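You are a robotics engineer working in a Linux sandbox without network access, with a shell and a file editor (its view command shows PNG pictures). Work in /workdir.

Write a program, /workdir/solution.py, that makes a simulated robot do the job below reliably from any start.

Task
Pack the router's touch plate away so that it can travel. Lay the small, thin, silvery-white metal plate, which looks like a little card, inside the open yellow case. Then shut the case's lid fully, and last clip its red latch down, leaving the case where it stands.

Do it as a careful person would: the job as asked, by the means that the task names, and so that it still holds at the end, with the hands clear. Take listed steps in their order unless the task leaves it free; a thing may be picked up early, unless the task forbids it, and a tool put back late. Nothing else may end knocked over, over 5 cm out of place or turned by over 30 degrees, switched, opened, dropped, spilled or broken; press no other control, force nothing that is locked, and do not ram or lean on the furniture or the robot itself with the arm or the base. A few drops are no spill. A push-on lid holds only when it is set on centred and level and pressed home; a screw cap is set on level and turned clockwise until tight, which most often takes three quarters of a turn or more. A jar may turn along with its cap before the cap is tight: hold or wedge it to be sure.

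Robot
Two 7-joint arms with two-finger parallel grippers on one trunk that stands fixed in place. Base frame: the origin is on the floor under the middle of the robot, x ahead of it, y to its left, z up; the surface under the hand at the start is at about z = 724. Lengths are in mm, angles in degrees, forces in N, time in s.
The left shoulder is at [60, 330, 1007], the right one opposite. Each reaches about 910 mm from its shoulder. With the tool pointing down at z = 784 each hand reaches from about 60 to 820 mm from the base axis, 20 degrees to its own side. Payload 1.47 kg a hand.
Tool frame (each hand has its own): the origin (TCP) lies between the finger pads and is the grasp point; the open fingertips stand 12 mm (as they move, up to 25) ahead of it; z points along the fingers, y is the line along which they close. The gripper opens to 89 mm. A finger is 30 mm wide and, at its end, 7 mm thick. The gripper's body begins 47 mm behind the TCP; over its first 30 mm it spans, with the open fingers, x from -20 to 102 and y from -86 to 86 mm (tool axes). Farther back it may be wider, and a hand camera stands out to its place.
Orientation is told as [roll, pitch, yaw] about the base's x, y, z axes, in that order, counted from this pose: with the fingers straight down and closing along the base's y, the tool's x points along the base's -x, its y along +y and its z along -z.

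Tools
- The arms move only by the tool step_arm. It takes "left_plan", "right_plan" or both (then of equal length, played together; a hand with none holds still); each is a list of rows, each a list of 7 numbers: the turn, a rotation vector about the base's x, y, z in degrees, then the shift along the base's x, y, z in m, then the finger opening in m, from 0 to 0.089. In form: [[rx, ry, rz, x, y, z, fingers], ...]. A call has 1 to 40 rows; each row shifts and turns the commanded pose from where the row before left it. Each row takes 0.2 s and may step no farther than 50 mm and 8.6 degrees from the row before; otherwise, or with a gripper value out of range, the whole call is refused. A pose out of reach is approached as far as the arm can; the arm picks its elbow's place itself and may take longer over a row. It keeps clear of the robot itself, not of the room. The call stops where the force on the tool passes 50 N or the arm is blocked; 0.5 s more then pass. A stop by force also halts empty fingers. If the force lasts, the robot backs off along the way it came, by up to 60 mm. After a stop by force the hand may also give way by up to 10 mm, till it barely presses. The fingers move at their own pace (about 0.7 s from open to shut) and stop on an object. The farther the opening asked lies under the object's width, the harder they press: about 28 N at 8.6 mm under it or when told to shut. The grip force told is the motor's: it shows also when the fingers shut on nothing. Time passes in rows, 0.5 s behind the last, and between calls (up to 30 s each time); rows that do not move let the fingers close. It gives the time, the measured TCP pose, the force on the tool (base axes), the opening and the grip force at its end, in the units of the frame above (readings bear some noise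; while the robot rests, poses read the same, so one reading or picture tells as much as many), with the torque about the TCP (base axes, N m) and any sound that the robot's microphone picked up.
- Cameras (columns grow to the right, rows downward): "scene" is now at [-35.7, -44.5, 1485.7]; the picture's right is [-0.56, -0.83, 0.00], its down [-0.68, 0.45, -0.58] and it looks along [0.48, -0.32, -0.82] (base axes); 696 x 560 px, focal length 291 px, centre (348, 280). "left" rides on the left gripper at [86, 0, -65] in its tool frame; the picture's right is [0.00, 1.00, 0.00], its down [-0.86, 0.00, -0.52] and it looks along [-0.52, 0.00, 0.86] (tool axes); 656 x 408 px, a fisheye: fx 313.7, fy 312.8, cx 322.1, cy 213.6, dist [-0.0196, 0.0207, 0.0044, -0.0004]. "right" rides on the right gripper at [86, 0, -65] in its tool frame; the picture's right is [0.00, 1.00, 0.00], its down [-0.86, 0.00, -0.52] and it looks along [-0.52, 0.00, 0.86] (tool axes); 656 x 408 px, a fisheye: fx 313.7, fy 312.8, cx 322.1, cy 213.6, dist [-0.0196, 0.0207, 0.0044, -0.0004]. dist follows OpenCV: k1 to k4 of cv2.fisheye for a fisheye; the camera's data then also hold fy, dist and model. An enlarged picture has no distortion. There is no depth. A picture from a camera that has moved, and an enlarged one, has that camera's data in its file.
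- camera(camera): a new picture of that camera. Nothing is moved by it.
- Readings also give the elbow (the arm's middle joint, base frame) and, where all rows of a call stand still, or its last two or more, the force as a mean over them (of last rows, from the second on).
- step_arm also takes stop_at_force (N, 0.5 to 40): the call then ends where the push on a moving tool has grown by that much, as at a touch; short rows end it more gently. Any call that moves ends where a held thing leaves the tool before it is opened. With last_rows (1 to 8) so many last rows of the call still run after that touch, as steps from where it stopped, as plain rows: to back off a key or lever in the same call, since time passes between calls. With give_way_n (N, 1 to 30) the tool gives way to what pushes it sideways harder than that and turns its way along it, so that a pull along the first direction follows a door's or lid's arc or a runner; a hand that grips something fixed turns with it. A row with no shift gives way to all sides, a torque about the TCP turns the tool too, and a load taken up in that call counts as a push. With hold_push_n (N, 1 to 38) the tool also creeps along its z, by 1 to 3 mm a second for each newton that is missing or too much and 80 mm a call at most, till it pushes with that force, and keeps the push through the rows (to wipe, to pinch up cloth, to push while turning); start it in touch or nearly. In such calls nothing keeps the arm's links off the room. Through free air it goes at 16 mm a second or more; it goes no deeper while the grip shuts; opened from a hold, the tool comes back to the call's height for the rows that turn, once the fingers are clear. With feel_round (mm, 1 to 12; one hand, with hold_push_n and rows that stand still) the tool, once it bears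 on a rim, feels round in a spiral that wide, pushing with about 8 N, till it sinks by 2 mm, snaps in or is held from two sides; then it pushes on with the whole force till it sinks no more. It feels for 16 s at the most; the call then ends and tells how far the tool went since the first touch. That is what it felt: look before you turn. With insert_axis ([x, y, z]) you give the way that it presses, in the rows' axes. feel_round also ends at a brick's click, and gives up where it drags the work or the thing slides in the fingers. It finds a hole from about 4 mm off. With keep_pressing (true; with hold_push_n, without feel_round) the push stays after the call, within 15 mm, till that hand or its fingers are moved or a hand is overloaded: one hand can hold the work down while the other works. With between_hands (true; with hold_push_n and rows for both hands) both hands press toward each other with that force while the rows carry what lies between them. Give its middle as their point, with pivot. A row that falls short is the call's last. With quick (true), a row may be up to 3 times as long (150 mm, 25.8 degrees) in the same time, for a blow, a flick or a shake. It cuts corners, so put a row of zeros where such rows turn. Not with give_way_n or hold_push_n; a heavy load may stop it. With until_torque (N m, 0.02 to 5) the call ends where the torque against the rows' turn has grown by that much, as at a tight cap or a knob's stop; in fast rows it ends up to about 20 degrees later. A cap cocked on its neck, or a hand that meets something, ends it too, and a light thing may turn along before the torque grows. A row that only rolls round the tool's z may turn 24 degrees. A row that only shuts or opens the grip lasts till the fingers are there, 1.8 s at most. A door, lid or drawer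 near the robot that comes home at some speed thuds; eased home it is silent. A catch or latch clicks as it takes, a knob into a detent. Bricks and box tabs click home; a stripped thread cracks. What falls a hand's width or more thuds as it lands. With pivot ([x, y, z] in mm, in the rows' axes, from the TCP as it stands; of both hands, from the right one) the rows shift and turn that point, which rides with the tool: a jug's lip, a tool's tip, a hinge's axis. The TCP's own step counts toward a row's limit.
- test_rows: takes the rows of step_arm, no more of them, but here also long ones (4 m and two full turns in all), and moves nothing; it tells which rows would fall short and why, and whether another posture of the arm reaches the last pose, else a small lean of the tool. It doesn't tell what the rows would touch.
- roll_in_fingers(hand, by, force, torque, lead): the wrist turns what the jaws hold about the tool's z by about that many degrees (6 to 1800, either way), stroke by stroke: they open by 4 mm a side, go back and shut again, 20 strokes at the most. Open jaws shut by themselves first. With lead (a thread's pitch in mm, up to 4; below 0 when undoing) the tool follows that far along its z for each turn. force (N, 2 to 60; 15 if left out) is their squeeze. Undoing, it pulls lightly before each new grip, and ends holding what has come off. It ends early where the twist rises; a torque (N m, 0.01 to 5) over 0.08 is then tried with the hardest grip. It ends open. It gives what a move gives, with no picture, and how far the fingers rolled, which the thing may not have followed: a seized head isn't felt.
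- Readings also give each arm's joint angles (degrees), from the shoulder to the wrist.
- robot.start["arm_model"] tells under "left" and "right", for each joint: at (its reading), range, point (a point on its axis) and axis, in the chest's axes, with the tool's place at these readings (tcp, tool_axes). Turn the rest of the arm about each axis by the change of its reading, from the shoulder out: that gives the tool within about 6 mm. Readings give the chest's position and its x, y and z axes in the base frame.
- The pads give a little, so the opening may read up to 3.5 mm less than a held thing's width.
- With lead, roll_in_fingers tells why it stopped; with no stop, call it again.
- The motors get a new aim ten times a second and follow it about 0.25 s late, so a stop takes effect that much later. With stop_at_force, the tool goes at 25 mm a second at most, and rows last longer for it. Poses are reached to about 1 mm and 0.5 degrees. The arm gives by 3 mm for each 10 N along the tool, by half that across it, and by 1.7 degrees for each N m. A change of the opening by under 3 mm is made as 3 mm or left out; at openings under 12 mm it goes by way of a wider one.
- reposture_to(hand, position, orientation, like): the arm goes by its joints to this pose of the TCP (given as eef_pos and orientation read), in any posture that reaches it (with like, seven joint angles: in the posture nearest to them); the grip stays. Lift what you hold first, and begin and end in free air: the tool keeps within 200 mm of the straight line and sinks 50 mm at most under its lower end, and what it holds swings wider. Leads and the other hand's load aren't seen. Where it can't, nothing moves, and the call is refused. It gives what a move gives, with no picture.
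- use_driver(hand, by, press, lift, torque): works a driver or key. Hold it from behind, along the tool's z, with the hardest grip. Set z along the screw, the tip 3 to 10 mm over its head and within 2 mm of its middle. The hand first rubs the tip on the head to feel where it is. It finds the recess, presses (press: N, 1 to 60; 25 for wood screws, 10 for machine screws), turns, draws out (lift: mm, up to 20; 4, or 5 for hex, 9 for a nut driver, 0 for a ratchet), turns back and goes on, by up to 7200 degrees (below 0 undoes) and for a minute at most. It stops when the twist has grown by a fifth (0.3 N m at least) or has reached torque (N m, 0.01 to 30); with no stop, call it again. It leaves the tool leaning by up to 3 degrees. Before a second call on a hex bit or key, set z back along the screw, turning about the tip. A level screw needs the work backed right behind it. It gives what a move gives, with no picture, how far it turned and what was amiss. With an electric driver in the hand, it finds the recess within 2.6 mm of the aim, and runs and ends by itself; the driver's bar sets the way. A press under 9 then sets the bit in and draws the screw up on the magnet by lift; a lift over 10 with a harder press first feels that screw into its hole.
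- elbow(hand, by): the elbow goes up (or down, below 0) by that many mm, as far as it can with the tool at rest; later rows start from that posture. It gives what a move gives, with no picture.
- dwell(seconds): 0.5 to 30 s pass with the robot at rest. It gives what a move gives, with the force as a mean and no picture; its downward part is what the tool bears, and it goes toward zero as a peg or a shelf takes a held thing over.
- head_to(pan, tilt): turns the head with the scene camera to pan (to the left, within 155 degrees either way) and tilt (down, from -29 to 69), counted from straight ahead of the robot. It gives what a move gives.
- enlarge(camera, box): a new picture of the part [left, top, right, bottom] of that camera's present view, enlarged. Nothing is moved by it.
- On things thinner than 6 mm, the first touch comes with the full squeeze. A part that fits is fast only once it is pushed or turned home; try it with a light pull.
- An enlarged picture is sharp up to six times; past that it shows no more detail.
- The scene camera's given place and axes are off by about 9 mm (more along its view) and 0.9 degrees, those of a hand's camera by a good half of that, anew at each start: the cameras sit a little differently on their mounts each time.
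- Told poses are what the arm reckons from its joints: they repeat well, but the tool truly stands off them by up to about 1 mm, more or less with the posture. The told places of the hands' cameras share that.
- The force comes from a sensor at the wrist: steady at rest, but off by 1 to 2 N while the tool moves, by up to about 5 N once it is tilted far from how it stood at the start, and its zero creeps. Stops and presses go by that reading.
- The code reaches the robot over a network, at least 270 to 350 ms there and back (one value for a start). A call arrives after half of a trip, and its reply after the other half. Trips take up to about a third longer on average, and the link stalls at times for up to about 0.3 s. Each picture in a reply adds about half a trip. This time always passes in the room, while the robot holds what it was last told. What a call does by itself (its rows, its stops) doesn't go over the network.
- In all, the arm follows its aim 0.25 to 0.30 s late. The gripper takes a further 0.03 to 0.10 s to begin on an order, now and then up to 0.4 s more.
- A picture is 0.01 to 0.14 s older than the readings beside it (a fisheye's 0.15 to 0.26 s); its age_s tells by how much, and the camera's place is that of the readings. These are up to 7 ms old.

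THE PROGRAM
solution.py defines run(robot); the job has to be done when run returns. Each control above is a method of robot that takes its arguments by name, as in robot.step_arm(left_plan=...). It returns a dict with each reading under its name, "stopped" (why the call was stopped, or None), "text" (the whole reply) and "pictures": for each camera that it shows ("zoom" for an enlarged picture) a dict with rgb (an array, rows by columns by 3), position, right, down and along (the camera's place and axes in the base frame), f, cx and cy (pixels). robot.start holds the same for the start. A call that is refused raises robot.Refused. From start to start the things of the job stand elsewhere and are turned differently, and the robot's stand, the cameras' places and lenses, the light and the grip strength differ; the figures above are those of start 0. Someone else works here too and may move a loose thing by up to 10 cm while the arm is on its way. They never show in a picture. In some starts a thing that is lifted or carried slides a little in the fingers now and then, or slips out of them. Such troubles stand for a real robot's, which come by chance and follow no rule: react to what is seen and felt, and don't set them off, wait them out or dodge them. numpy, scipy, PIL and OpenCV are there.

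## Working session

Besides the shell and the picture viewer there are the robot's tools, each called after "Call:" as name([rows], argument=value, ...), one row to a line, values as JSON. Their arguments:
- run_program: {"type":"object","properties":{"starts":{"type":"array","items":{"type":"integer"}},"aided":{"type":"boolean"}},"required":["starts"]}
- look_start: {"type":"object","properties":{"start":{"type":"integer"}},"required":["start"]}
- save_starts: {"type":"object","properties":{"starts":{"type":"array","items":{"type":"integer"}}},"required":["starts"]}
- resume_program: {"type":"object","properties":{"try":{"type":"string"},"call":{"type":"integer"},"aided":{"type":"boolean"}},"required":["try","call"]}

Start 0 reads:
time_s: 0.0
left_eef_pos: [385.6, -68.0, 1133.1]
left_orientation: [0.0, 0.0, 0.0]
left_force: [0.0, 0.0, 0.0]
left_ft_torque: [0.0, 0.0, 0.0]
left_grip_width: 88.9
left_grasp_force: 0.2
left_joint angles: [45.5, 9.4, 6.0, 78.1, -1.0, 92.6, -128.6]
left_elbow: [126.1, 255.2, 1287.0]
right_eef_pos: [346.0, -371.6, 1213.3]
right_orientation: [0.0, 0.0, 0.0]
right_force: [0.0, 0.0, 0.0]
right_ft_torque: [0.0, 0.0, 0.0]
right_grip_width: 88.9
right_grasp_force: 0.1
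right_joint angles: [-68.6, -38.6, 31.2, 100.9, 20.5, 112.1, 144.8]
right_elbow: [31.0, -183.1, 1264.0]
chest position: [-0.1, 0.0, 1007.0]
chest axes: [[1.0, -0.0004, 0.0], [0.0004, 1.0, 0.0], [0.0, 0.0, 1.0]]
head pan, tilt: [-33.9, 54.6]
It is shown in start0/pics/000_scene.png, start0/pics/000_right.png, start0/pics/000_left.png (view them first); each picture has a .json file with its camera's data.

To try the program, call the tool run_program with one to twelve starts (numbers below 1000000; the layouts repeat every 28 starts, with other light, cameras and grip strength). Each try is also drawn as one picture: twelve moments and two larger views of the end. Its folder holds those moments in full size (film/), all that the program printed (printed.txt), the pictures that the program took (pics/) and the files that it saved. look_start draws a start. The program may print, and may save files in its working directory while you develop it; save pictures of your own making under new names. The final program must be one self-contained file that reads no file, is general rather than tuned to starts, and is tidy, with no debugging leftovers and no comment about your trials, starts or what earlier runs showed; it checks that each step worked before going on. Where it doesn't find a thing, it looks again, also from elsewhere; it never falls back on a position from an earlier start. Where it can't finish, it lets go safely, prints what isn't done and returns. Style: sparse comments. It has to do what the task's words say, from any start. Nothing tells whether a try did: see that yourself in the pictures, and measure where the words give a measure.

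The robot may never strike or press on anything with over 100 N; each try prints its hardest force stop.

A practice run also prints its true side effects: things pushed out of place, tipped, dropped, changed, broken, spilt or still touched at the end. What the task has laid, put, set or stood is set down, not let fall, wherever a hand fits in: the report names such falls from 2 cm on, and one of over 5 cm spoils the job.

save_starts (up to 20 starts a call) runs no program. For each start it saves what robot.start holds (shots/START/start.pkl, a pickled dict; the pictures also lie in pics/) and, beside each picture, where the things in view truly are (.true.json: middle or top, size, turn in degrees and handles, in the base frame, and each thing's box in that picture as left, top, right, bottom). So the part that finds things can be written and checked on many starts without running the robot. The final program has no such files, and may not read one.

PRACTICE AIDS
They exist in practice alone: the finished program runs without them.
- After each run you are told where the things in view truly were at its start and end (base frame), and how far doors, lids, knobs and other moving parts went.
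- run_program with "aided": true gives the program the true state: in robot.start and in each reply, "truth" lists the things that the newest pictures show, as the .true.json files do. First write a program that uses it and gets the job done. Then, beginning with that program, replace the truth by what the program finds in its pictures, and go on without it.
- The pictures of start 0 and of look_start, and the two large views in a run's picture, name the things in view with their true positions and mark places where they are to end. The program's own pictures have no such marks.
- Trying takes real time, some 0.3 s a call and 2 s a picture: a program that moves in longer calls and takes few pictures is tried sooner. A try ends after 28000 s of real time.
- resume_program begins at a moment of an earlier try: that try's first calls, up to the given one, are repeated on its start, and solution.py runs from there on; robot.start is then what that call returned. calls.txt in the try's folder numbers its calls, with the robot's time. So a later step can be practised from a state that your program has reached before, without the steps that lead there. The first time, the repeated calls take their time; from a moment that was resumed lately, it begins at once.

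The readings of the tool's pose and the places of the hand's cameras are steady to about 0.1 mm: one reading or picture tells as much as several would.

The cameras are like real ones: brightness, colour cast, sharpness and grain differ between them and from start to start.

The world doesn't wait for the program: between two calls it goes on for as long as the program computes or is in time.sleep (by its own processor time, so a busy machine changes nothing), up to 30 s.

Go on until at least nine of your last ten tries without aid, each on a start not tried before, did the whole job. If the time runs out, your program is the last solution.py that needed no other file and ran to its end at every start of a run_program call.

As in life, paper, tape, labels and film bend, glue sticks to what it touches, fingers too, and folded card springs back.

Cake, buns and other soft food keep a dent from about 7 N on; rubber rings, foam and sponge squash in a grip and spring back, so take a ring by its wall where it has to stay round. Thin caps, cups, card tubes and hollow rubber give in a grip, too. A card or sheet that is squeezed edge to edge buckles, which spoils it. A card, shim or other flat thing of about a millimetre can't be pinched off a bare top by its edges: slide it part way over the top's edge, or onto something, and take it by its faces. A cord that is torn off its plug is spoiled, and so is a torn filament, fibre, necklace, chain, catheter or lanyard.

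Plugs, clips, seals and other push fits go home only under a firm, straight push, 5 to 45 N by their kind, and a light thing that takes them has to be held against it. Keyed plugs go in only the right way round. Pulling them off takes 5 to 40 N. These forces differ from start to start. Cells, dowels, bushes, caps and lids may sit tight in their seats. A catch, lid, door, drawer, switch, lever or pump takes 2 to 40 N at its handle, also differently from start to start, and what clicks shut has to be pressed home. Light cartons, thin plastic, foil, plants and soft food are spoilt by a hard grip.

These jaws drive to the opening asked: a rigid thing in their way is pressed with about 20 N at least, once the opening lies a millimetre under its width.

```bash
cd /workdir && ls -laR . | head -50 && cat start0/pics/*.json; nproc; free -g; python3 -c "import cv2, scipy, numpy; print(cv2.__version__, scipy.__version__, numpy.__version__)"
```

```text
.:
total 16
drwxr-xr-x  4 agent agent 4096 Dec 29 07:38 .
drwxr-xr-x 22 root  root  4096 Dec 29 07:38 ..
drwxr-xr-x  2 agent agent 4096 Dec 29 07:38 pics
drwxr-xr-x  3 agent agent 4096 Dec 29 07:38 start0

./pics:
total 8
drwxr-xr-x 2 agent agent 4096 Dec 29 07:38 .
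drwxr-xr-x 4 agent agent 4096 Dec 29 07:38 ..

./start0:
total 12
drwxr-xr-x 3 agent agent 4096 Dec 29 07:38 .
drwxr-xr-x 4 agent agent 4096 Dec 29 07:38 ..
drwxr-xr-x 2 agent agent 4096 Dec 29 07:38 pics

./start0/pics:
total 1416
drwxr-xr-x 2 agent agent   4096 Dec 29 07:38 .
drwxr-xr-x 3 agent agent   4096 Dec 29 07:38 ..
-rw-r--r-- 1 agent agent    266 Jan  1  1970 000_left.json
-rw-r--r-- 1 agent agent 418771 Jan  1  1970 000_left.png
-rw-r--r-- 1 agent agent    273 Jan  1  1970 000_right.json
-rw-r--r-- 1 agent agent 436956 Jan  1  1970 000_right.png
-rw-r--r-- 1 agent agent    196 Jan  1  1970 000_scene.json
-rw-r--r-- 1 agent agent 566619 Jan  1  1970 000_scene.png
{"position": [299.1, -68.8, 1198.7], "right": [0.0006, 1.0, 0.0003], "down": [0.856, -0.0007, 0.5169], "along": [0.5169, -0.0, -0.856], "f": 313.7, "cx": 322.1, "cy": 213.6, "fy": 312.8, "dist": [-0.0196, 0.0207, 0.0044, -0.0004], "model": "fisheye", "age_s": 0.189}{"position": [259.5, -372.1, 1277.4], "right": [0.0011, 1.0, -0.0001], "down": [0.8558, -0.0009, 0.5172], "along": [0.5172, -0.0006, -0.8558], "f": 313.7, "cx": 322.1, "cy": 213.6, "fy": 312.8, "dist": [-0.0196, 0.0207, 0.0044, -0.0004], "model": "fisheye", "age_s": 0.234}{"position": [-35.7, -44.5, 1485.7], "right": [-0.5579, -0.8299, 0.0], "down": [-0.6766, 0.4549, -0.579], "along": [0.4805, -0.3231, -0.8153], "f": 291.0, "cx": 348.0, "cy": 280.0, "age_s": 0.125}2
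               total        used        free      shared  buff/cache   available
Mem:               3           0           3           0           0           3
Swap:              0           0           0
4.12.0 1.16.1 2.3.5
```

View /workdir/start0/pics/000_scene.png

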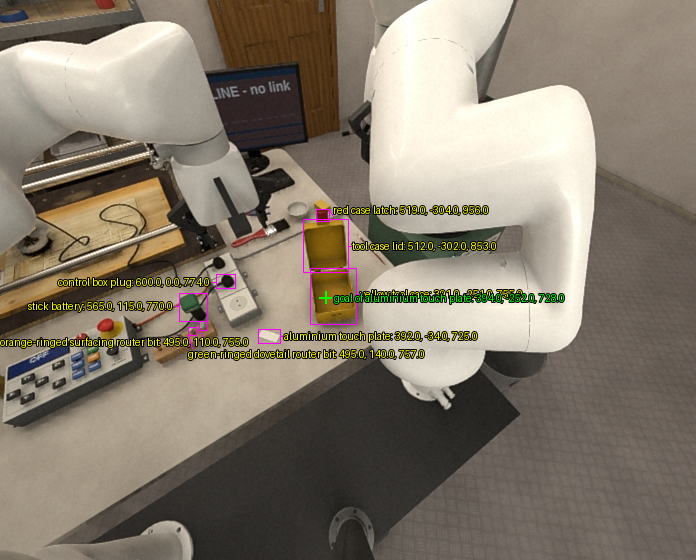

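View /workdir/start0/pics/000_right.png

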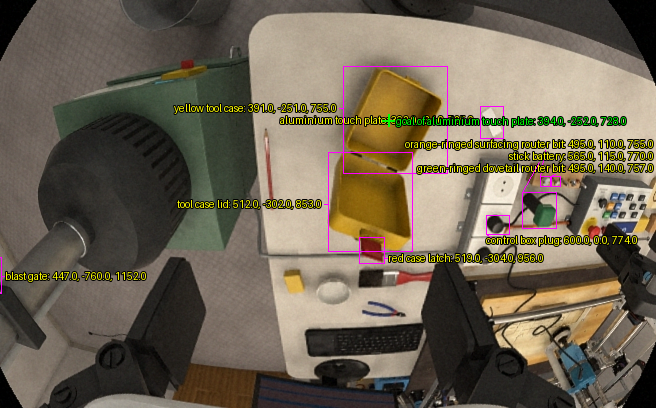

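View /workdir/start0/pics/000_left.png

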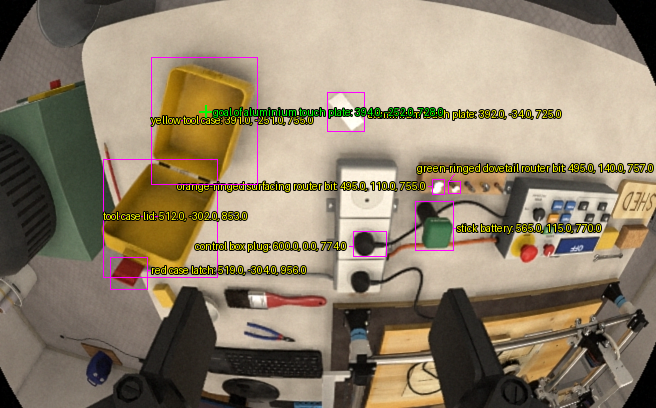

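Call:
save_starts(starts=[0,1,2,3,4,5,6,7,8,9,10,11,12,13])

```text
shots/0: start.pkl, pics/000_scene.true.json, pics/000_right.true.json, pics/000_left.true.json
shots/1: start.pkl, pics/000_scene.true.json, pics/000_right.true.json, pics/000_left.true.json
shots/2: start.pkl, pics/000_scene.true.json, pics/000_right.true.json, pics/000_left.true.json
shots/3: start.pkl, pics/000_scene.true.json, pics/000_right.true.json, pics/000_left.true.json
shots/4: start.pkl, pics/000_scene.true.json, pics/000_right.true.json, pics/000_left.true.json
shots/5: start.pkl, pics/000_scene.true.json, pics/000_right.true.json, pics/000_left.true.json
shots/6: start.pkl, pics/000_scene.true.json, pics/000_right.true.json, pics/000_left.true.json
shots/7: start.pkl, pics/000_scene.true.json, pics/000_right.true.json, pics/000_left.true.json
shots/8: start.pkl, pics/000_scene.true.json, pics/000_right.true.json, pics/000_left.true.json
shots/9: start.pkl, pics/000_scene.true.json, pics/000_right.true.json, pics/000_left.true.json
shots/10: start.pkl, pics/000_scene.true.json, pics/000_right.true.json, pics/000_left.true.json
shots/11: start.pkl, pics/000_scene.true.json, pics/000_right.true.json, pics/000_left.true.json
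shots/12: start.pkl, pics/000_scene.true.json, pics/000_right.true.json, pics/000_left.true.json
shots/13: start.pkl, pics/000_scene.true.json, pics/000_right.true.json, pics/000_left.true.json
```

```bash
cd /workdir && ls -R shots/0 && cat shots/0/pics/000_left.true.json && python3 -c "
import pickle,pprint
s=pickle.load(open('shots/0/start.pkl','rb'))
for k,v in s.items():
    if k=='pictures':
        for c,p in v.items(): print(c,{a:(b if a!='rgb' else b.shape) for a,b in p.items()})
    else: print(k,':',v)
"
```

```text
shots/0:
pics
start.pkl

shots/0/pics:
000_left.json
000_left.png
000_left.true.json
000_right.json
000_right.png
000_right.true.json
000_scene.json
000_scene.png
000_scene.true.json
{"time_s": 0.0, "things": [{"name": "aluminium touch plate", "centre": [392.0, -34.0, 725.0], "size": [60.0, 25.0, 3.0], "yaw": 38.0, "tilt": 0, "foot_top_z": [724.0, 727.0], "box": [327, 92, 364, 131]}, {"name": "yellow case", "top": [394.0, -252.0, 728.0], "size": [144.0, 114.0], "yaw": 157.0}, {"name": "tool case lid", "centre": [512.0, -302.0, 853.0], "handles": [[538.0, -313.0, 846.0]], "moves": "turns", "axis": [0.39, 0.92, 0.0], "pivot": [465.0, -282.0, 787.0], "now": 105.0, "shut_open": [0.0, 105.0], "box": [103, 159, 217, 277]}, {"name": "red case latch", "centre": [519.0, -304.0, 956.0], "handles": [[521.0, -305.0, 973.0]], "moves": "turns", "axis": [0.39, 0.92, 0.0], "pivot": [513.0, -302.0, 935.0], "now": 80.0, "shut_open": [0.0, 80.0], "box": [110, 257, 147, 289]}, {"name": "blast gate", "centre": [447.0, -760.0, 1152.0], "handles": [[412.0, -760.0, 1152.0]], "moves": "slides", "axis": [-1.0, 0.0, 0.0], "now": 0.0, "shut_open": [0.0, 68.0]}, {"name": "control box plug", "centre": [600.0, 0.0, 774.0], "size": [36.0, 36.0, 46.0], "yaw": 180.0, "tilt": 0, "foot_top_z":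 [751.0, 797.0], "box": [353, 231, 386, 256]}, {"name": "orange-ringed surfacing router bit", "centre": [495.0, 110.0, 755.0], "size": [22.0, 22.0, 46.0], "yaw": 180.0, "tilt": 0, "foot_top_z": [732.0, 778.0], "box": [432, 179, 444, 194]}, {"name": "yellow tool case", "centre": [391.0, -251.0, 755.0], "size": [156.0, 120.0, 63.0], "yaw": 157.0, "tilt": 0, "foot_top_z": [724.0, 787.0], "box": [151, 57, 257, 184]}, {"name": "green-ringed dovetail router bit", "centre": [495.0, 140.0, 757.0], "size": [14.0, 14.0, 50.0], "yaw": 180.0, "tilt": 0, "foot_top_z": [732.0, 782.0], "box": [448, 181, 460, 193]}, {"name": "stick battery", "centre": [565.0, 115.0, 770.0], "size": [44.0, 48.0, 92.0], "yaw": -90.0, "tilt": 0, "foot_top_z": [724.0, 816.0], "box": [415, 201, 453, 250]}]}stopped : None
text : time_s: 0.0
left_eef_pos: [385.6, -68.0, 1133.1]
left_orientation: [0.0, 0.0, 0.0]
left_force: [0.0, 0.0, 0.0]
left_ft_torque: [0.0, 0.0, 0.0]
left_grip_width: 88.9
left_grasp_force: 0.2
left_joint angles: [45.5, 9.4, 6.0, 78.1, -1.0, 92.6, -128.6]
left_elbow: [126.1, 255.2, 1287.0]
right_eef_pos: [346.0, -371.6, 1213.3]
right_orientation: [0.0, 0.0, 0.0]
right_force: [0.0, 0.0, 0.0]
right_ft_torque: [0.0, 0.0, 0.0]
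right_grip_width: 88.9
right_grasp_force: 0.1
right_joint angles: [-68.6, -38.6, 31.2, 100.9, 20.5, 112.1, 144.8]
right_elbow: [31.0, -183.1, 1264.0]
chest position: [-0.1, 0.0, 1007.0]
chest axes: [[1.0, -0.0004, 0.0], [0.0004, 1.0, 0.0], [0.0, 0.0, 1.0]]
head pan, tilt: [-33.9, 54.6]
time_s : 0.0
left_eef_pos : [385.6, -68.0, 1133.1]
left_orientation : [0.0, 0.0, 0.0]
left_force : [0.0, 0.0, 0.0]
left_ft_torque : [0.0, 0.0, 0.0]
left_grip_width : 88.9
left_grasp_force : 0.2
left_joint angles : [45.5, 9.4, 6.0, 78.1, -1.0, 92.6, -128.6]
left_elbow : [126.1, 255.2, 1287.0]
right_eef_pos : [346.0, -371.6, 1213.3]
right_orientation : [0.0, 0.0, 0.0]
right_force : [0.0, 0.0, 0.0]
right_ft_torque : [0.0, 0.0, 0.0]
right_grip_width : 88.9
right_grasp_force : 0.1
right_joint angles : [-68.6, -38.6, 31.2, 100.9, 20.5, 112.1, 144.8]
right_elbow : [31.0, -183.1, 1264.0]
chest position : [-0.1, 0.0, 1007.0]
chest axes : [[1.0, -0.0004, 0.0], [0.0004, 1.0, 0.0], [0.0, 0.0, 1.0]]
head pan, tilt : [-33.9, 54.6]
scene {'position': array([ -35.7,  -44.5, 1485.7]), 'right': array([-0.5579, -0.8299,  0.    ]), 'down': array([-0.6766,  0.4549, -0.579 ]), 'along': array([ 0.4805, -0.3231, -0.8153]), 'f': 291.0, 'cx': 348.0, 'cy': 280.0, 'age_s': 0.125, 'rgb': (560, 696, 3)}
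right {'position': array([ 259.5, -372.1, 1277.4]), 'right': array([ 1.1e-03,  1.0e+00, -1.0e-04]), 'down': array([ 0.8558, -0.0009,  0.5172]), 'along': array([ 5.172e-01, -6.000e-04, -8.558e-01]), 'f': 313.7, 'cx': 322.1, 'cy': 213.6, 'fy': 312.8, 'dist': array([-0.0196,  0.0207,  0.0044, -0.0004]), 'model': 'fisheye', 'age_s': 0.234, 'rgb': (408, 656, 3)}
left {'position': array([ 299.1,  -68.8, 1198.7]), 'right': array([6.e-04, 1.e+00, 3.e-04]), 'down': array([ 8.560e-01, -7.000e-04,  5.169e-01]), 'along': array([ 0.5169, -0.    , -0.856 ]), 'f': 313.7, 'cx': 322.1, 'cy': 213.6, 'fy': 312.8, 'dist': array([-0.0196,  0.0207,  0.0044, -0.0004]), 'model': 'fisheye', 'age_s': 0.189, 'rgb': (408, 656, 3)}
arm_model : {'left': {'at': [45.46, 9.44, 6.03, 78.08, -0.99, 92.56, -128.63], 'range': [[-175.0, 175.0], [-116.0, 118.0], [-175.0, 175.0], [-3.0, 181.0], [-175.0, 175.0], [-95.0, 178.0], [-175.0, 175.0]], 'point': [[60.0, 330.0, 0.0], [60.0, 330.0, 0.0], [93.7, 295.8, 289.0], [125.9, 255.2, 280.5], [338.4, -8.6, 373.0], [338.4, -8.6, 373.0], [385.9, -67.9, 276.0]], 'axis': [[0.0, 0.0, -1.0], [0.7127, 0.7014, 0.0], [-0.115, 0.1168, -0.9865], [0.7815, 0.6237, -0.0172], [-0.6237, 0.7804, -0.0443], [0.7811, 0.6244, 0.0], [0.0002, -0.0003, 1.0]], 'slides': [False, False, False, False, False, False, False], 'tcp': [385.8, -67.9, 126.2], 'tool_axes': [[-1.0, -0.0001, 0.0002], [-0.0001, 1.0, 0.0003], [-0.0002, 0.0003, -1.0]]}, 'right': {'at': [-68.57, -38.6, 31.24, 100.91, 20.46, 112.07, 144.77], 'range': [[-175.0, 175.0], [-116.0, 118.0], [-175.0, 175.0], [-3.0, 181.0], [-175.0, 175.0], [-95.0, 178.0], [-175.0, 175.0]], 'point': [[60.0, -330.0, 0.0], [60.0, -330.0, 0.0], [-6.8, -159.8, 229.0], [31.4, -182.6, 257.0], [284.0, -327.8, 453.0], [284.0, -327.8, 453.0], [346.1, -371.6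, 356.0]], 'axis': [[0.0, 0.0, 1.0], [0.9309, 0.3653, 0.0], [-0.2279, 0.5807, 0.7815], [0.6478, 0.6897, -0.3236], [0.7569, -0.5346, 0.3759], [0.5768, 0.8169, 0.0003], [0.0003, 0.0001, -1.0]], 'slides': [False, False, False, False, False, False, False], 'tcp': [346.1, -371.6, 206.2], 'tool_axes': [[-1.0, -0.0001, -0.0003], [-0.0001, 1.0, 0.0001], [0.0003, 0.0001, -1.0]]}}
```

Call:
save_starts(starts=[14,15,16,17,18,19,20,21,22,23,24,25,26,27])

```text
shots/14: start.pkl, pics/000_scene.true.json, pics/000_right.true.json, pics/000_left.true.json
shots/15: start.pkl, pics/000_scene.true.json, pics/000_right.true.json, pics/000_left.true.json
shots/16: start.pkl, pics/000_scene.true.json, pics/000_right.true.json, pics/000_left.true.json
shots/17: start.pkl, pics/000_scene.true.json, pics/000_right.true.json, pics/000_left.true.json
shots/18: start.pkl, pics/000_scene.true.json, pics/000_right.true.json, pics/000_left.true.json
shots/19: start.pkl, pics/000_scene.true.json, pics/000_right.true.json, pics/000_left.true.json
shots/20: start.pkl, pics/000_scene.true.json, pics/000_right.true.json, pics/000_left.true.json
shots/21: start.pkl, pics/000_scene.true.json, pics/000_right.true.json, pics/000_left.true.json
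shots/22: start.pkl, pics/000_scene.true.json, pics/000_right.true.json, pics/000_left.true.json
shots/23: start.pkl, pics/000_scene.true.json, pics/000_right.true.json, pics/000_left.true.json
shots/24: start.pkl, pics/000_scene.true.json, pics/000_right.true.json, pics/000_left.true.json
shots/25: start.pkl, pics/000_scene.true.json, pics/000_right.true.json, pics/000_left.true.json
shots/26: start.pkl, pics/000_scene.true.json, pics/000_right.true.json, pics/000_left.true.json
shots/27: start.pkl, pics/000_scene.true.json, pics/000_right.true.json, pics/000_left.true.json
```

```bash
cd /workdir && cat > /workdir/summ.py <<'E'
import json,pickle,glob,os
for s in range(28):
    if not os.path.exists(f'shots/{s}'): continue
    th={}
    vis={}
    for c in ['scene','left','right']:
        for t in json.load(open(f'shots/{s}/pics/000_{c}.true.json'))['things']:
            th[t['name']]=t
            if 'box' in t: vis.setdefault(t['name'],[]).append(c[0])
    st=pickle.load(open(f'shots/{s}/start.pkl','rb'))
    p=th.get('aluminium touch plate',{}); c=th.get('yellow tool case',{}); l=th.get('tool case lid',{}); a=th.get('red case latch',{})
    print(s,'plate',p.get('centre'),p.get('yaw'),p.get('size'),vis.get('aluminium touch plate'),'case',c.get('centre'),c.get('yaw'),c.get('size'),'lid',l.get('now'),l.get('pivot'),'latch',a.get('now'),a.get('pivot'))
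    print('    L',st['left_eef_pos'],st['left_orientation'],'R',st['right_eef_pos'],st['right_orientation'],st['head pan, tilt'],st['chest position'], th.get('control box plug',{}).get('centre'),th.get('control box plug',{}).get('yaw'), [n for n in th if n not in ('aluminium touch plate','yellow tool case','tool case lid','red case latch','yellow case','blast gate','control box plug','stick battery') and 'router bit' not in n])
E
python3 summ.py
```

```text
0 plate [392.0, -34.0, 725.0] 38.0 [60.0, 25.0, 3.0] ['s', 'l', 'r'] case [391.0, -251.0, 755.0] 157.0 [156.0, 120.0, 63.0] lid 105.0 [465.0, -282.0, 787.0] latch 80.0 [513.0, -302.0, 935.0]
    L [385.6, -68.0, 1133.1] [0.0, 0.0, 0.0] R [346.0, -371.6, 1213.3] [0.0, 0.0, 0.0] [-33.9, 54.6] [-0.1, 0.0, 1007.0] [600.0, 0.0, 774.0] 180.0 []
1 plate [322.0, -146.0, 725.0] -107.0 [60.0, 25.0, 3.0] ['s', 'l', 'r'] case [401.0, -6.0, 755.0] -58.0 [156.0, 120.0, 63.0] lid 105.0 [358.0, 62.0, 787.0] latch 80.0 [329.0, 106.0, 935.0]
    L [344.6, 185.9, 1136.8] [0.0, 0.0, -0.1] R [368.9, -131.9, 1114.4] [0.0, -0.1, -0.1] [-8.9, 62.6] [-0.1, 0.0, 1007.0] [600.0, 100.0, 774.0] 180.0 ['beech bit block']
2 plate [355.0, 206.0, 725.0] 63.0 [60.0, 25.0, 3.0] ['s', 'l', 'r'] case [309.0, 45.0, 755.0] 122.0 [156.0, 120.0, 63.0] lid 105.0 [352.0, -23.0, 787.0] latch 80.0 [380.0, -68.0, 935.0]
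    L [353.3, 168.9, 1140.5] [0.0, 0.0, 0.0] R [374.0, -116.2, 1199.8] [0.0, 0.0, -0.1] [13.8, 63.8] [-0.1, -0.0, 1007.0] None None ['beech bit block', 'program dial']
3 plate [365.0, 84.0, 725.0] 102.0 [60.0, 25.0, 3.0] ['s', 'l', 'r'] case None None None lid 105.0 [657.0, -25.0, 787.0] latch 80.0 [682.0, 21.0, 935.0]
    L [376.5, 108.5, 1168.0] [-0.2, -0.2, -0.1] R [362.5, -147.7, 1129.9] [0.0, 0.0, 0.0] [2.7, 45.7] [0.1, -0.1, 1007.1] [600.0, 100.0, 774.0] 180.0 []
4 plate [260.0, 267.0, 725.0] 68.0 [60.0, 25.0, 3.0] ['s', 'l', 'r'] case None None None lid 105.0 [287.0, 24.0, 787.0] latch 80.0 [245.0, 56.0, 935.0]
    L [315.5, 232.6, 1170.7] [0.0, 0.0, 0.1] R [370.3, -127.4, 1209.6] [0.0, 0.0, 0.0] [7.7, 66.9] [0.0, 0.1, 1006.9] None None []
5 plate [549.0, -84.0, 725.0] 38.0 [60.0, 25.0, 3.0] ['s', 'l', 'r'] case None None None lid 105.0 [633.0, -197.0, 787.0] latch 80.0 [673.0, -162.0, 935.0]
    L [385.7, 67.9, 1120.4] [0.0, 0.0, 0.0] R [315.9, -231.7, 1173.5] [-0.1, 0.1, -0.1] [-31.5, 52.6] [-0.1, -0.3, 1006.9] [650.0, 50.0, 774.0] -180.0 ['beech bit block']
6 plate [369.0, 297.0, 725.0] -56.0 [60.0, 25.0, 3.0] ['s', 'l', 'r'] case [356.0, -117.0, 755.0] -121.0 [156.0, 120.0, 63.0] lid 105.0 [397.0, -48.0, 787.0] latch 80.0 [424.0, -3.0, 935.0]
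    L [372.8, 118.2, 1175.5] [0.0, 0.1, -0.2] R [352.8, -169.9, 1112.9] [0.1, -0.1, 0.1] [2.2, 66.5] [-0.1, 0.0, 1007.2] None None ['pencil']
7 plate [347.0, 283.0, 725.0] -96.0 [60.0, 25.0, 3.0] ['s', 'l', 'r'] case None None None lid 105.0 [277.0, -183.0, 787.0] latch 80.0 [280.0, -131.0, 935.0]
    L [317.7, -41.8, 1173.1] [0.1, -0.1, -0.3] R [391.7, -467.3, 1153.3] [0.0, 0.0, 0.0] [-1.1, 52.6] [-0.0, 0.1, 1006.9] None None []
8 plate [264.0, -111.0, 725.0] 92.0 [60.0, 25.0, 3.0] ['s', 'l', 'r'] case None None None lid 105.0 [513.0, -220.0, 787.0] latch 80.0 [532.0, -269.0, 935.0]
    L [320.1, -8.2, 1217.5] [-0.1, 0.0, 0.1] R [331.6, -386.5, 1127.8] [0.1, -0.1, 0.0] [-30.2, 56.4] [-0.2, -0.1, 1007.0] None None ['pencil']
9 plate [233.0, -246.0, 725.0] -179.0 [60.0, 25.0, 3.0] ['s', 'l', 'r'] case None None None lid 105.0 [593.0, -380.0, 787.0] latch 80.0 [593.0, -432.0, 935.0]
    L [319.4, -16.5, 1193.5] [-0.1, 0.0, 0.0] R [291.7, -446.4, 1182.0] [-0.1, 0.1, -0.1] [-29.7, 47.7] [0.1, -0.0, 1006.9] None None []
10 plate [289.0, -95.0, 725.0] -43.0 [60.0, 25.0, 3.0] ['s', 'l', 'r'] case None None None lid 105.0 [600.0, -195.0, 787.0] latch 80.0 [619.0, -244.0, 935.0]
    L [386.2, 62.6, 1163.4] [0.0, 0.0, 0.0] R [299.9, -251.8, 1191.2] [-0.1, 0.1, 0.0] [-18.6, 50.0] [0.0, 0.1, 1007.0] [600.0, 50.0, 774.0] -180.0 []
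11 plate [250.0, -135.0, 725.0] 146.0 [60.0, 25.0, 3.0] ['s', 'l', 'r'] case [440.0, -74.0, 755.0] -120.0 [156.0, 120.0, 63.0] lid 105.0 [480.0, -4.0, 787.0] latch 80.0 [506.0, 41.0, 935.0]
    L [366.0, 138.2, 1213.1] [-0.1, 0.0, -0.1] R [336.7, -199.6, 1119.1] [0.0, 0.0, -0.1] [9.7, 59.9] [0.0, 0.1, 1007.1] None None []
12 plate [276.0, 66.0, 725.0] 111.0 [60.0, 25.0, 3.0] ['s', 'l', 'r'] case [346.0, -139.0, 755.0] 175.0 [156.0, 120.0, 63.0] lid 105.0 [426.0, -146.0, 787.0] latch 80.0 [478.0, -150.0, 935.0]
    L [458.3, 65.3, 1191.3] [0.0, 0.0, 0.0] R [305.4, -245.4, 1168.8] [0.0, 0.0, 0.0] [4.2, 55.1] [0.1, -0.0, 1006.7] [600.0, 0.0, 774.0] -180.0 []
13 plate [449.0, -133.0, 725.0] -14.0 [60.0, 25.0, 3.0] ['s', 'l', 'r'] case None None None lid 105.0 [595.0, -259.0, 787.0] latch 80.0 [575.0, -308.0, 935.0]
    L [390.7, 23.7, 1092.0] [-0.1, 0.1, 0.1] R [381.4, -425.9, 1212.6] [0.0, -0.1, 0.0] [-15.2, 47.8] [-0.1, 0.1, 1007.1] [600.0, 0.0, 774.0] -180.0 ['beech bit block', 'control box cord', 'router plug']
14 plate [408.0, 85.0, 725.0] -179.0 [60.0, 25.0, 3.0] ['s', 'l', 'r'] case None None None lid 105.0 [548.0, -102.0, 787.0] latch 80.0 [545.0, -50.0, 935.0]
    L [381.5, 89.7, 1178.6] [0.1, 0.1, 0.1] R [319.5, -226.0, 1212.6] [0.0, 0.0, 0.0] [-26.3, 60.1] [-0.1, 0.0, 1006.9] None None []
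15 plate [358.0, 38.0, 725.0] 144.0 [60.0, 25.0, 3.0] ['s', 'l', 'r'] case [377.0, -169.0, 755.0] -33.0 [156.0, 120.0, 63.0] lid 105.0 [310.0, -125.0, 787.0] latch 80.0 [266.0, -96.0, 935.0]
    L [320.5, 1.3, 1222.1] [-0.1, -0.1, -0.1] R [352.7, -298.8, 1125.0] [0.2, -0.2, 0.1] [-0.6, 68.8] [-0.1, -0.0, 1007.0] None None ['pencil']
16 plate [423.0, -46.0, 725.0] 15.0 [60.0, 25.0, 3.0] ['s', 'l', 'r'] case None None None lid 105.0 [538.0, -327.0, 787.0] latch 80.0 [522.0, -377.0, 935.0]
    L [315.9, -52.6, 1143.1] [0.0, 0.0, 0.0] R [344.9, -362.4, 1143.9] [0.1, -0.1, -0.1] [-34.4, 51.5] [0.0, -0.1, 1007.2] None None []
17 plate [331.0, 208.0, 725.0] 34.0 [60.0, 25.0, 3.0] ['s', 'l', 'r'] case [311.0, -41.0, 755.0] 45.0 [156.0, 120.0, 63.0] lid 105.0 [255.0, -98.0, 787.0] latch 80.0 [218.0, -135.0, 935.0]
    L [373.4, 116.3, 1121.3] [0.0, 0.0, -0.1] R [334.6, -203.0, 1200.0] [0.0, 0.0, 0.0] [-9.9, 68.0] [-0.0, -0.0, 1007.0] [600.0, 100.0, 774.0] 180.0 ['beech bit block']
18 plate [325.0, 227.0, 725.0] -136.0 [60.0, 25.0, 3.0] ['s', 'l', 'r'] case [305.0, -10.0, 755.0] 74.0 [156.0, 120.0, 63.0] lid 105.0 [283.0, -87.0, 787.0] latch 80.0 [268.0, -138.0, 935.0]
    L [377.2, 106.0, 1152.7] [0.0, 0.0, -0.1] R [354.4, -167.9, 1138.2] [0.1, 0.0, -0.2] [-17.1, 68.8] [0.1, -0.1, 1007.0] [600.0, 100.0, 774.0] 180.0 ['pencil']
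19 plate [307.0, 72.0, 725.0] -5.0 [60.0, 25.0, 3.0] ['s', 'l', 'r'] case None None None lid 105.0 [484.0, -138.0, 787.0] latch 80.0 [465.0, -89.0, 935.0]
    L [381.6, 86.5, 1215.6] [0.0, 0.0, 0.0] R [310.3, -239.1, 1151.4] [0.0, 0.1, -0.1] [-14.4, 57.2] [-0.1, 0.1, 1006.7] None None []
20 plate [292.0, -186.0, 725.0] 73.0 [60.0, 25.0, 3.0] ['s', 'l', 'r'] case [527.0, -81.0, 755.0] 110.0 [156.0, 120.0, 63.0] lid 105.0 [554.0, -156.0, 787.0] latch 80.0 [572.0, -206.0, 935.0]
    L [383.7, 81.0, 1121.3] [0.1, 0.0, 0.1] R [280.6, -273.0, 1198.3] [0.0, 0.0, 0.0] [-21.9, 59.1] [0.0, 0.0, 1006.9] [600.0, 100.0, 774.0] -180.0 ['beech bit block']
21 plate [390.0, 217.0, 725.0] 138.0 [60.0, 25.0, 3.0] ['s', 'l', 'r'] case [471.0, -25.0, 755.0] -27.0 [156.0, 120.0, 63.0] lid 105.0 [400.0, 11.0, 787.0] latch 80.0 [353.0, 36.0, 935.0]
    L [342.3, 192.0, 1187.6] [0.0, -0.1, 0.1] R [380.6, -90.2, 1150.5] [-0.1, 0.1, 0.0] [13.7, 58.4] [-0.1, -0.1, 1007.0] None None ['pencil']
22 plate [341.0, 260.0, 725.0] -67.0 [60.0, 25.0, 3.0] ['s', 'l', 'r'] case None None None lid 105.0 [375.0, 110.0, 787.0] latch 80.0 [426.0, 97.0, 935.0]
    L [344.4, 308.6, 1177.2] [0.1, -0.1, -0.2] R [391.7, -3.9, 1176.0] [0.0, 0.0, 0.0] [-1.7, 57.3] [-0.2, -0.2, 1006.9] [600.0, 50.0, 774.0] -180.0 ['program dial', 'Reset button']
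23 plate [342.0, 47.0, 725.0] -88.0 [60.0, 25.0, 3.0] ['s', 'l', 'r'] case None None None lid 105.0 [572.0, 4.0, 787.0] latch 80.0 [558.0, 55.0, 935.0]
    L [407.0, 220.7, 1149.1] [0.0, 0.1, 0.0] R [353.3, -169.9, 1191.7] [0.3, 0.3, -0.1] [11.9, 46.6] [0.1, -0.0, 1007.0] [650.0, 300.0, 774.0] 180.0 []
24 plate [242.0, 3.0, 725.0] 55.0 [60.0, 25.0, 3.0] ['s', 'l', 'r'] case None None None lid 105.0 [610.0, -206.0, 787.0] latch 80.0 [627.0, -256.0, 935.0]
    L [391.0, 18.4, 1173.2] [0.0, 0.0, 0.0] R [377.6, -267.5, 1133.4] [0.0, 0.0, 0.1] [-17.1, 56.3] [0.1, -0.0, 1006.9] [600.0, 50.0, 774.0] 180.0 ['pencil']
25 plate [291.0, 210.0, 725.0] -77.0 [60.0, 25.0, 3.0] ['s', 'l', 'r'] case [375.0, -148.0, 755.0] 25.0 [156.0, 120.0, 63.0] lid 105.0 [302.0, -181.0, 787.0] latch 80.0 [254.0, -203.0, 935.0]
    L [319.3, -26.9, 1154.5] [0.0, 0.0, 0.0] R [286.9, -266.3, 1215.8] [0.1, -0.2, 0.1] [2.9, 56.5] [0.1, -0.1, 1007.1] None None []
26 plate [367.0, 103.0, 725.0] -74.0 [60.0, 25.0, 3.0] ['s', 'l', 'r'] case None None None lid 105.0 [541.0, -255.0, 787.0] latch 80.0 [545.0, -307.0, 935.0]
    L [320.3, 10.6, 1205.6] [0.1, -0.1, 0.0] R [337.0, -316.7, 1146.1] [0.1, -0.1, 0.1] [-5.2, 50.5] [0.2, 0.1, 1007.2] None None []
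27 plate [348.0, -108.0, 725.0] -96.0 [60.0, 25.0, 3.0] ['s', 'l', 'r'] case [466.0, -115.0, 755.0] 111.0 [156.0, 120.0, 63.0] lid 105.0 [494.0, -190.0, 787.0] latch 80.0 [513.0, -239.0, 935.0]
    L [389.6, 42.1, 1092.1] [0.0, -0.1, -0.2] R [334.4, -319.9, 1131.8] [0.1, -0.1, 0.0] [-3.3, 58.0] [-0.0, 0.1, 1006.9] [600.0, 50.0, 774.0] 180.0 ['beech bit block', 'router plug', 'control box cord']
```

```bash
cd /workdir && mkdir -p tmp && cat > mont.py <<'E'
import sys,cv2,numpy as np
def mont(files,out,cols=3,scale=1.0,labels=None):
    ims=[cv2.imread(f) if isinstance(f,str) else f for f in files]
    h=max(i.shape[0] for i in ims); w=max(i.shape[1] for i in ims)
    rows=(len(ims)+cols-1)//cols
    M=np.zeros((rows*h,cols*w,3),np.uint8)
    for k,i in enumerate(ims):
        i=i.copy()
        if labels: cv2.putText(i,str(labels[k]),(5,20),0,0.7,(0,255,0),2)
        M[(k//cols)*h:(k//cols)*h+i.shape[0],(k%cols)*w:(k%cols)*w+i.shape[1]]=i
    if scale!=1: M=cv2.resize(M,None,fx=scale,fy=scale,interpolation=cv2.INTER_AREA)
    cv2.imwrite(out,M)
if __name__=='__main__':
    mont(sys.argv[4:],sys.argv[1],int(sys.argv[2]),float(sys.argv[3]),[f.split('/')[-1][:14] if 'shots' not in f else f.split('/')[1] for f in sys.argv[4:]])
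E
python3 mont.py tmp/a.png 3 1 $(for i in 1 2 3 4 5 6 7 8 9; do echo shots/$i/pics/000_scene.png; done)
python3 mont.py tmp/b.png 3 1 $(for i in 1 2 3 4 5 6 7 8 9 10 11 12; do echo shots/$i/pics/000_left.png; done)
```

```text
(no output)
```

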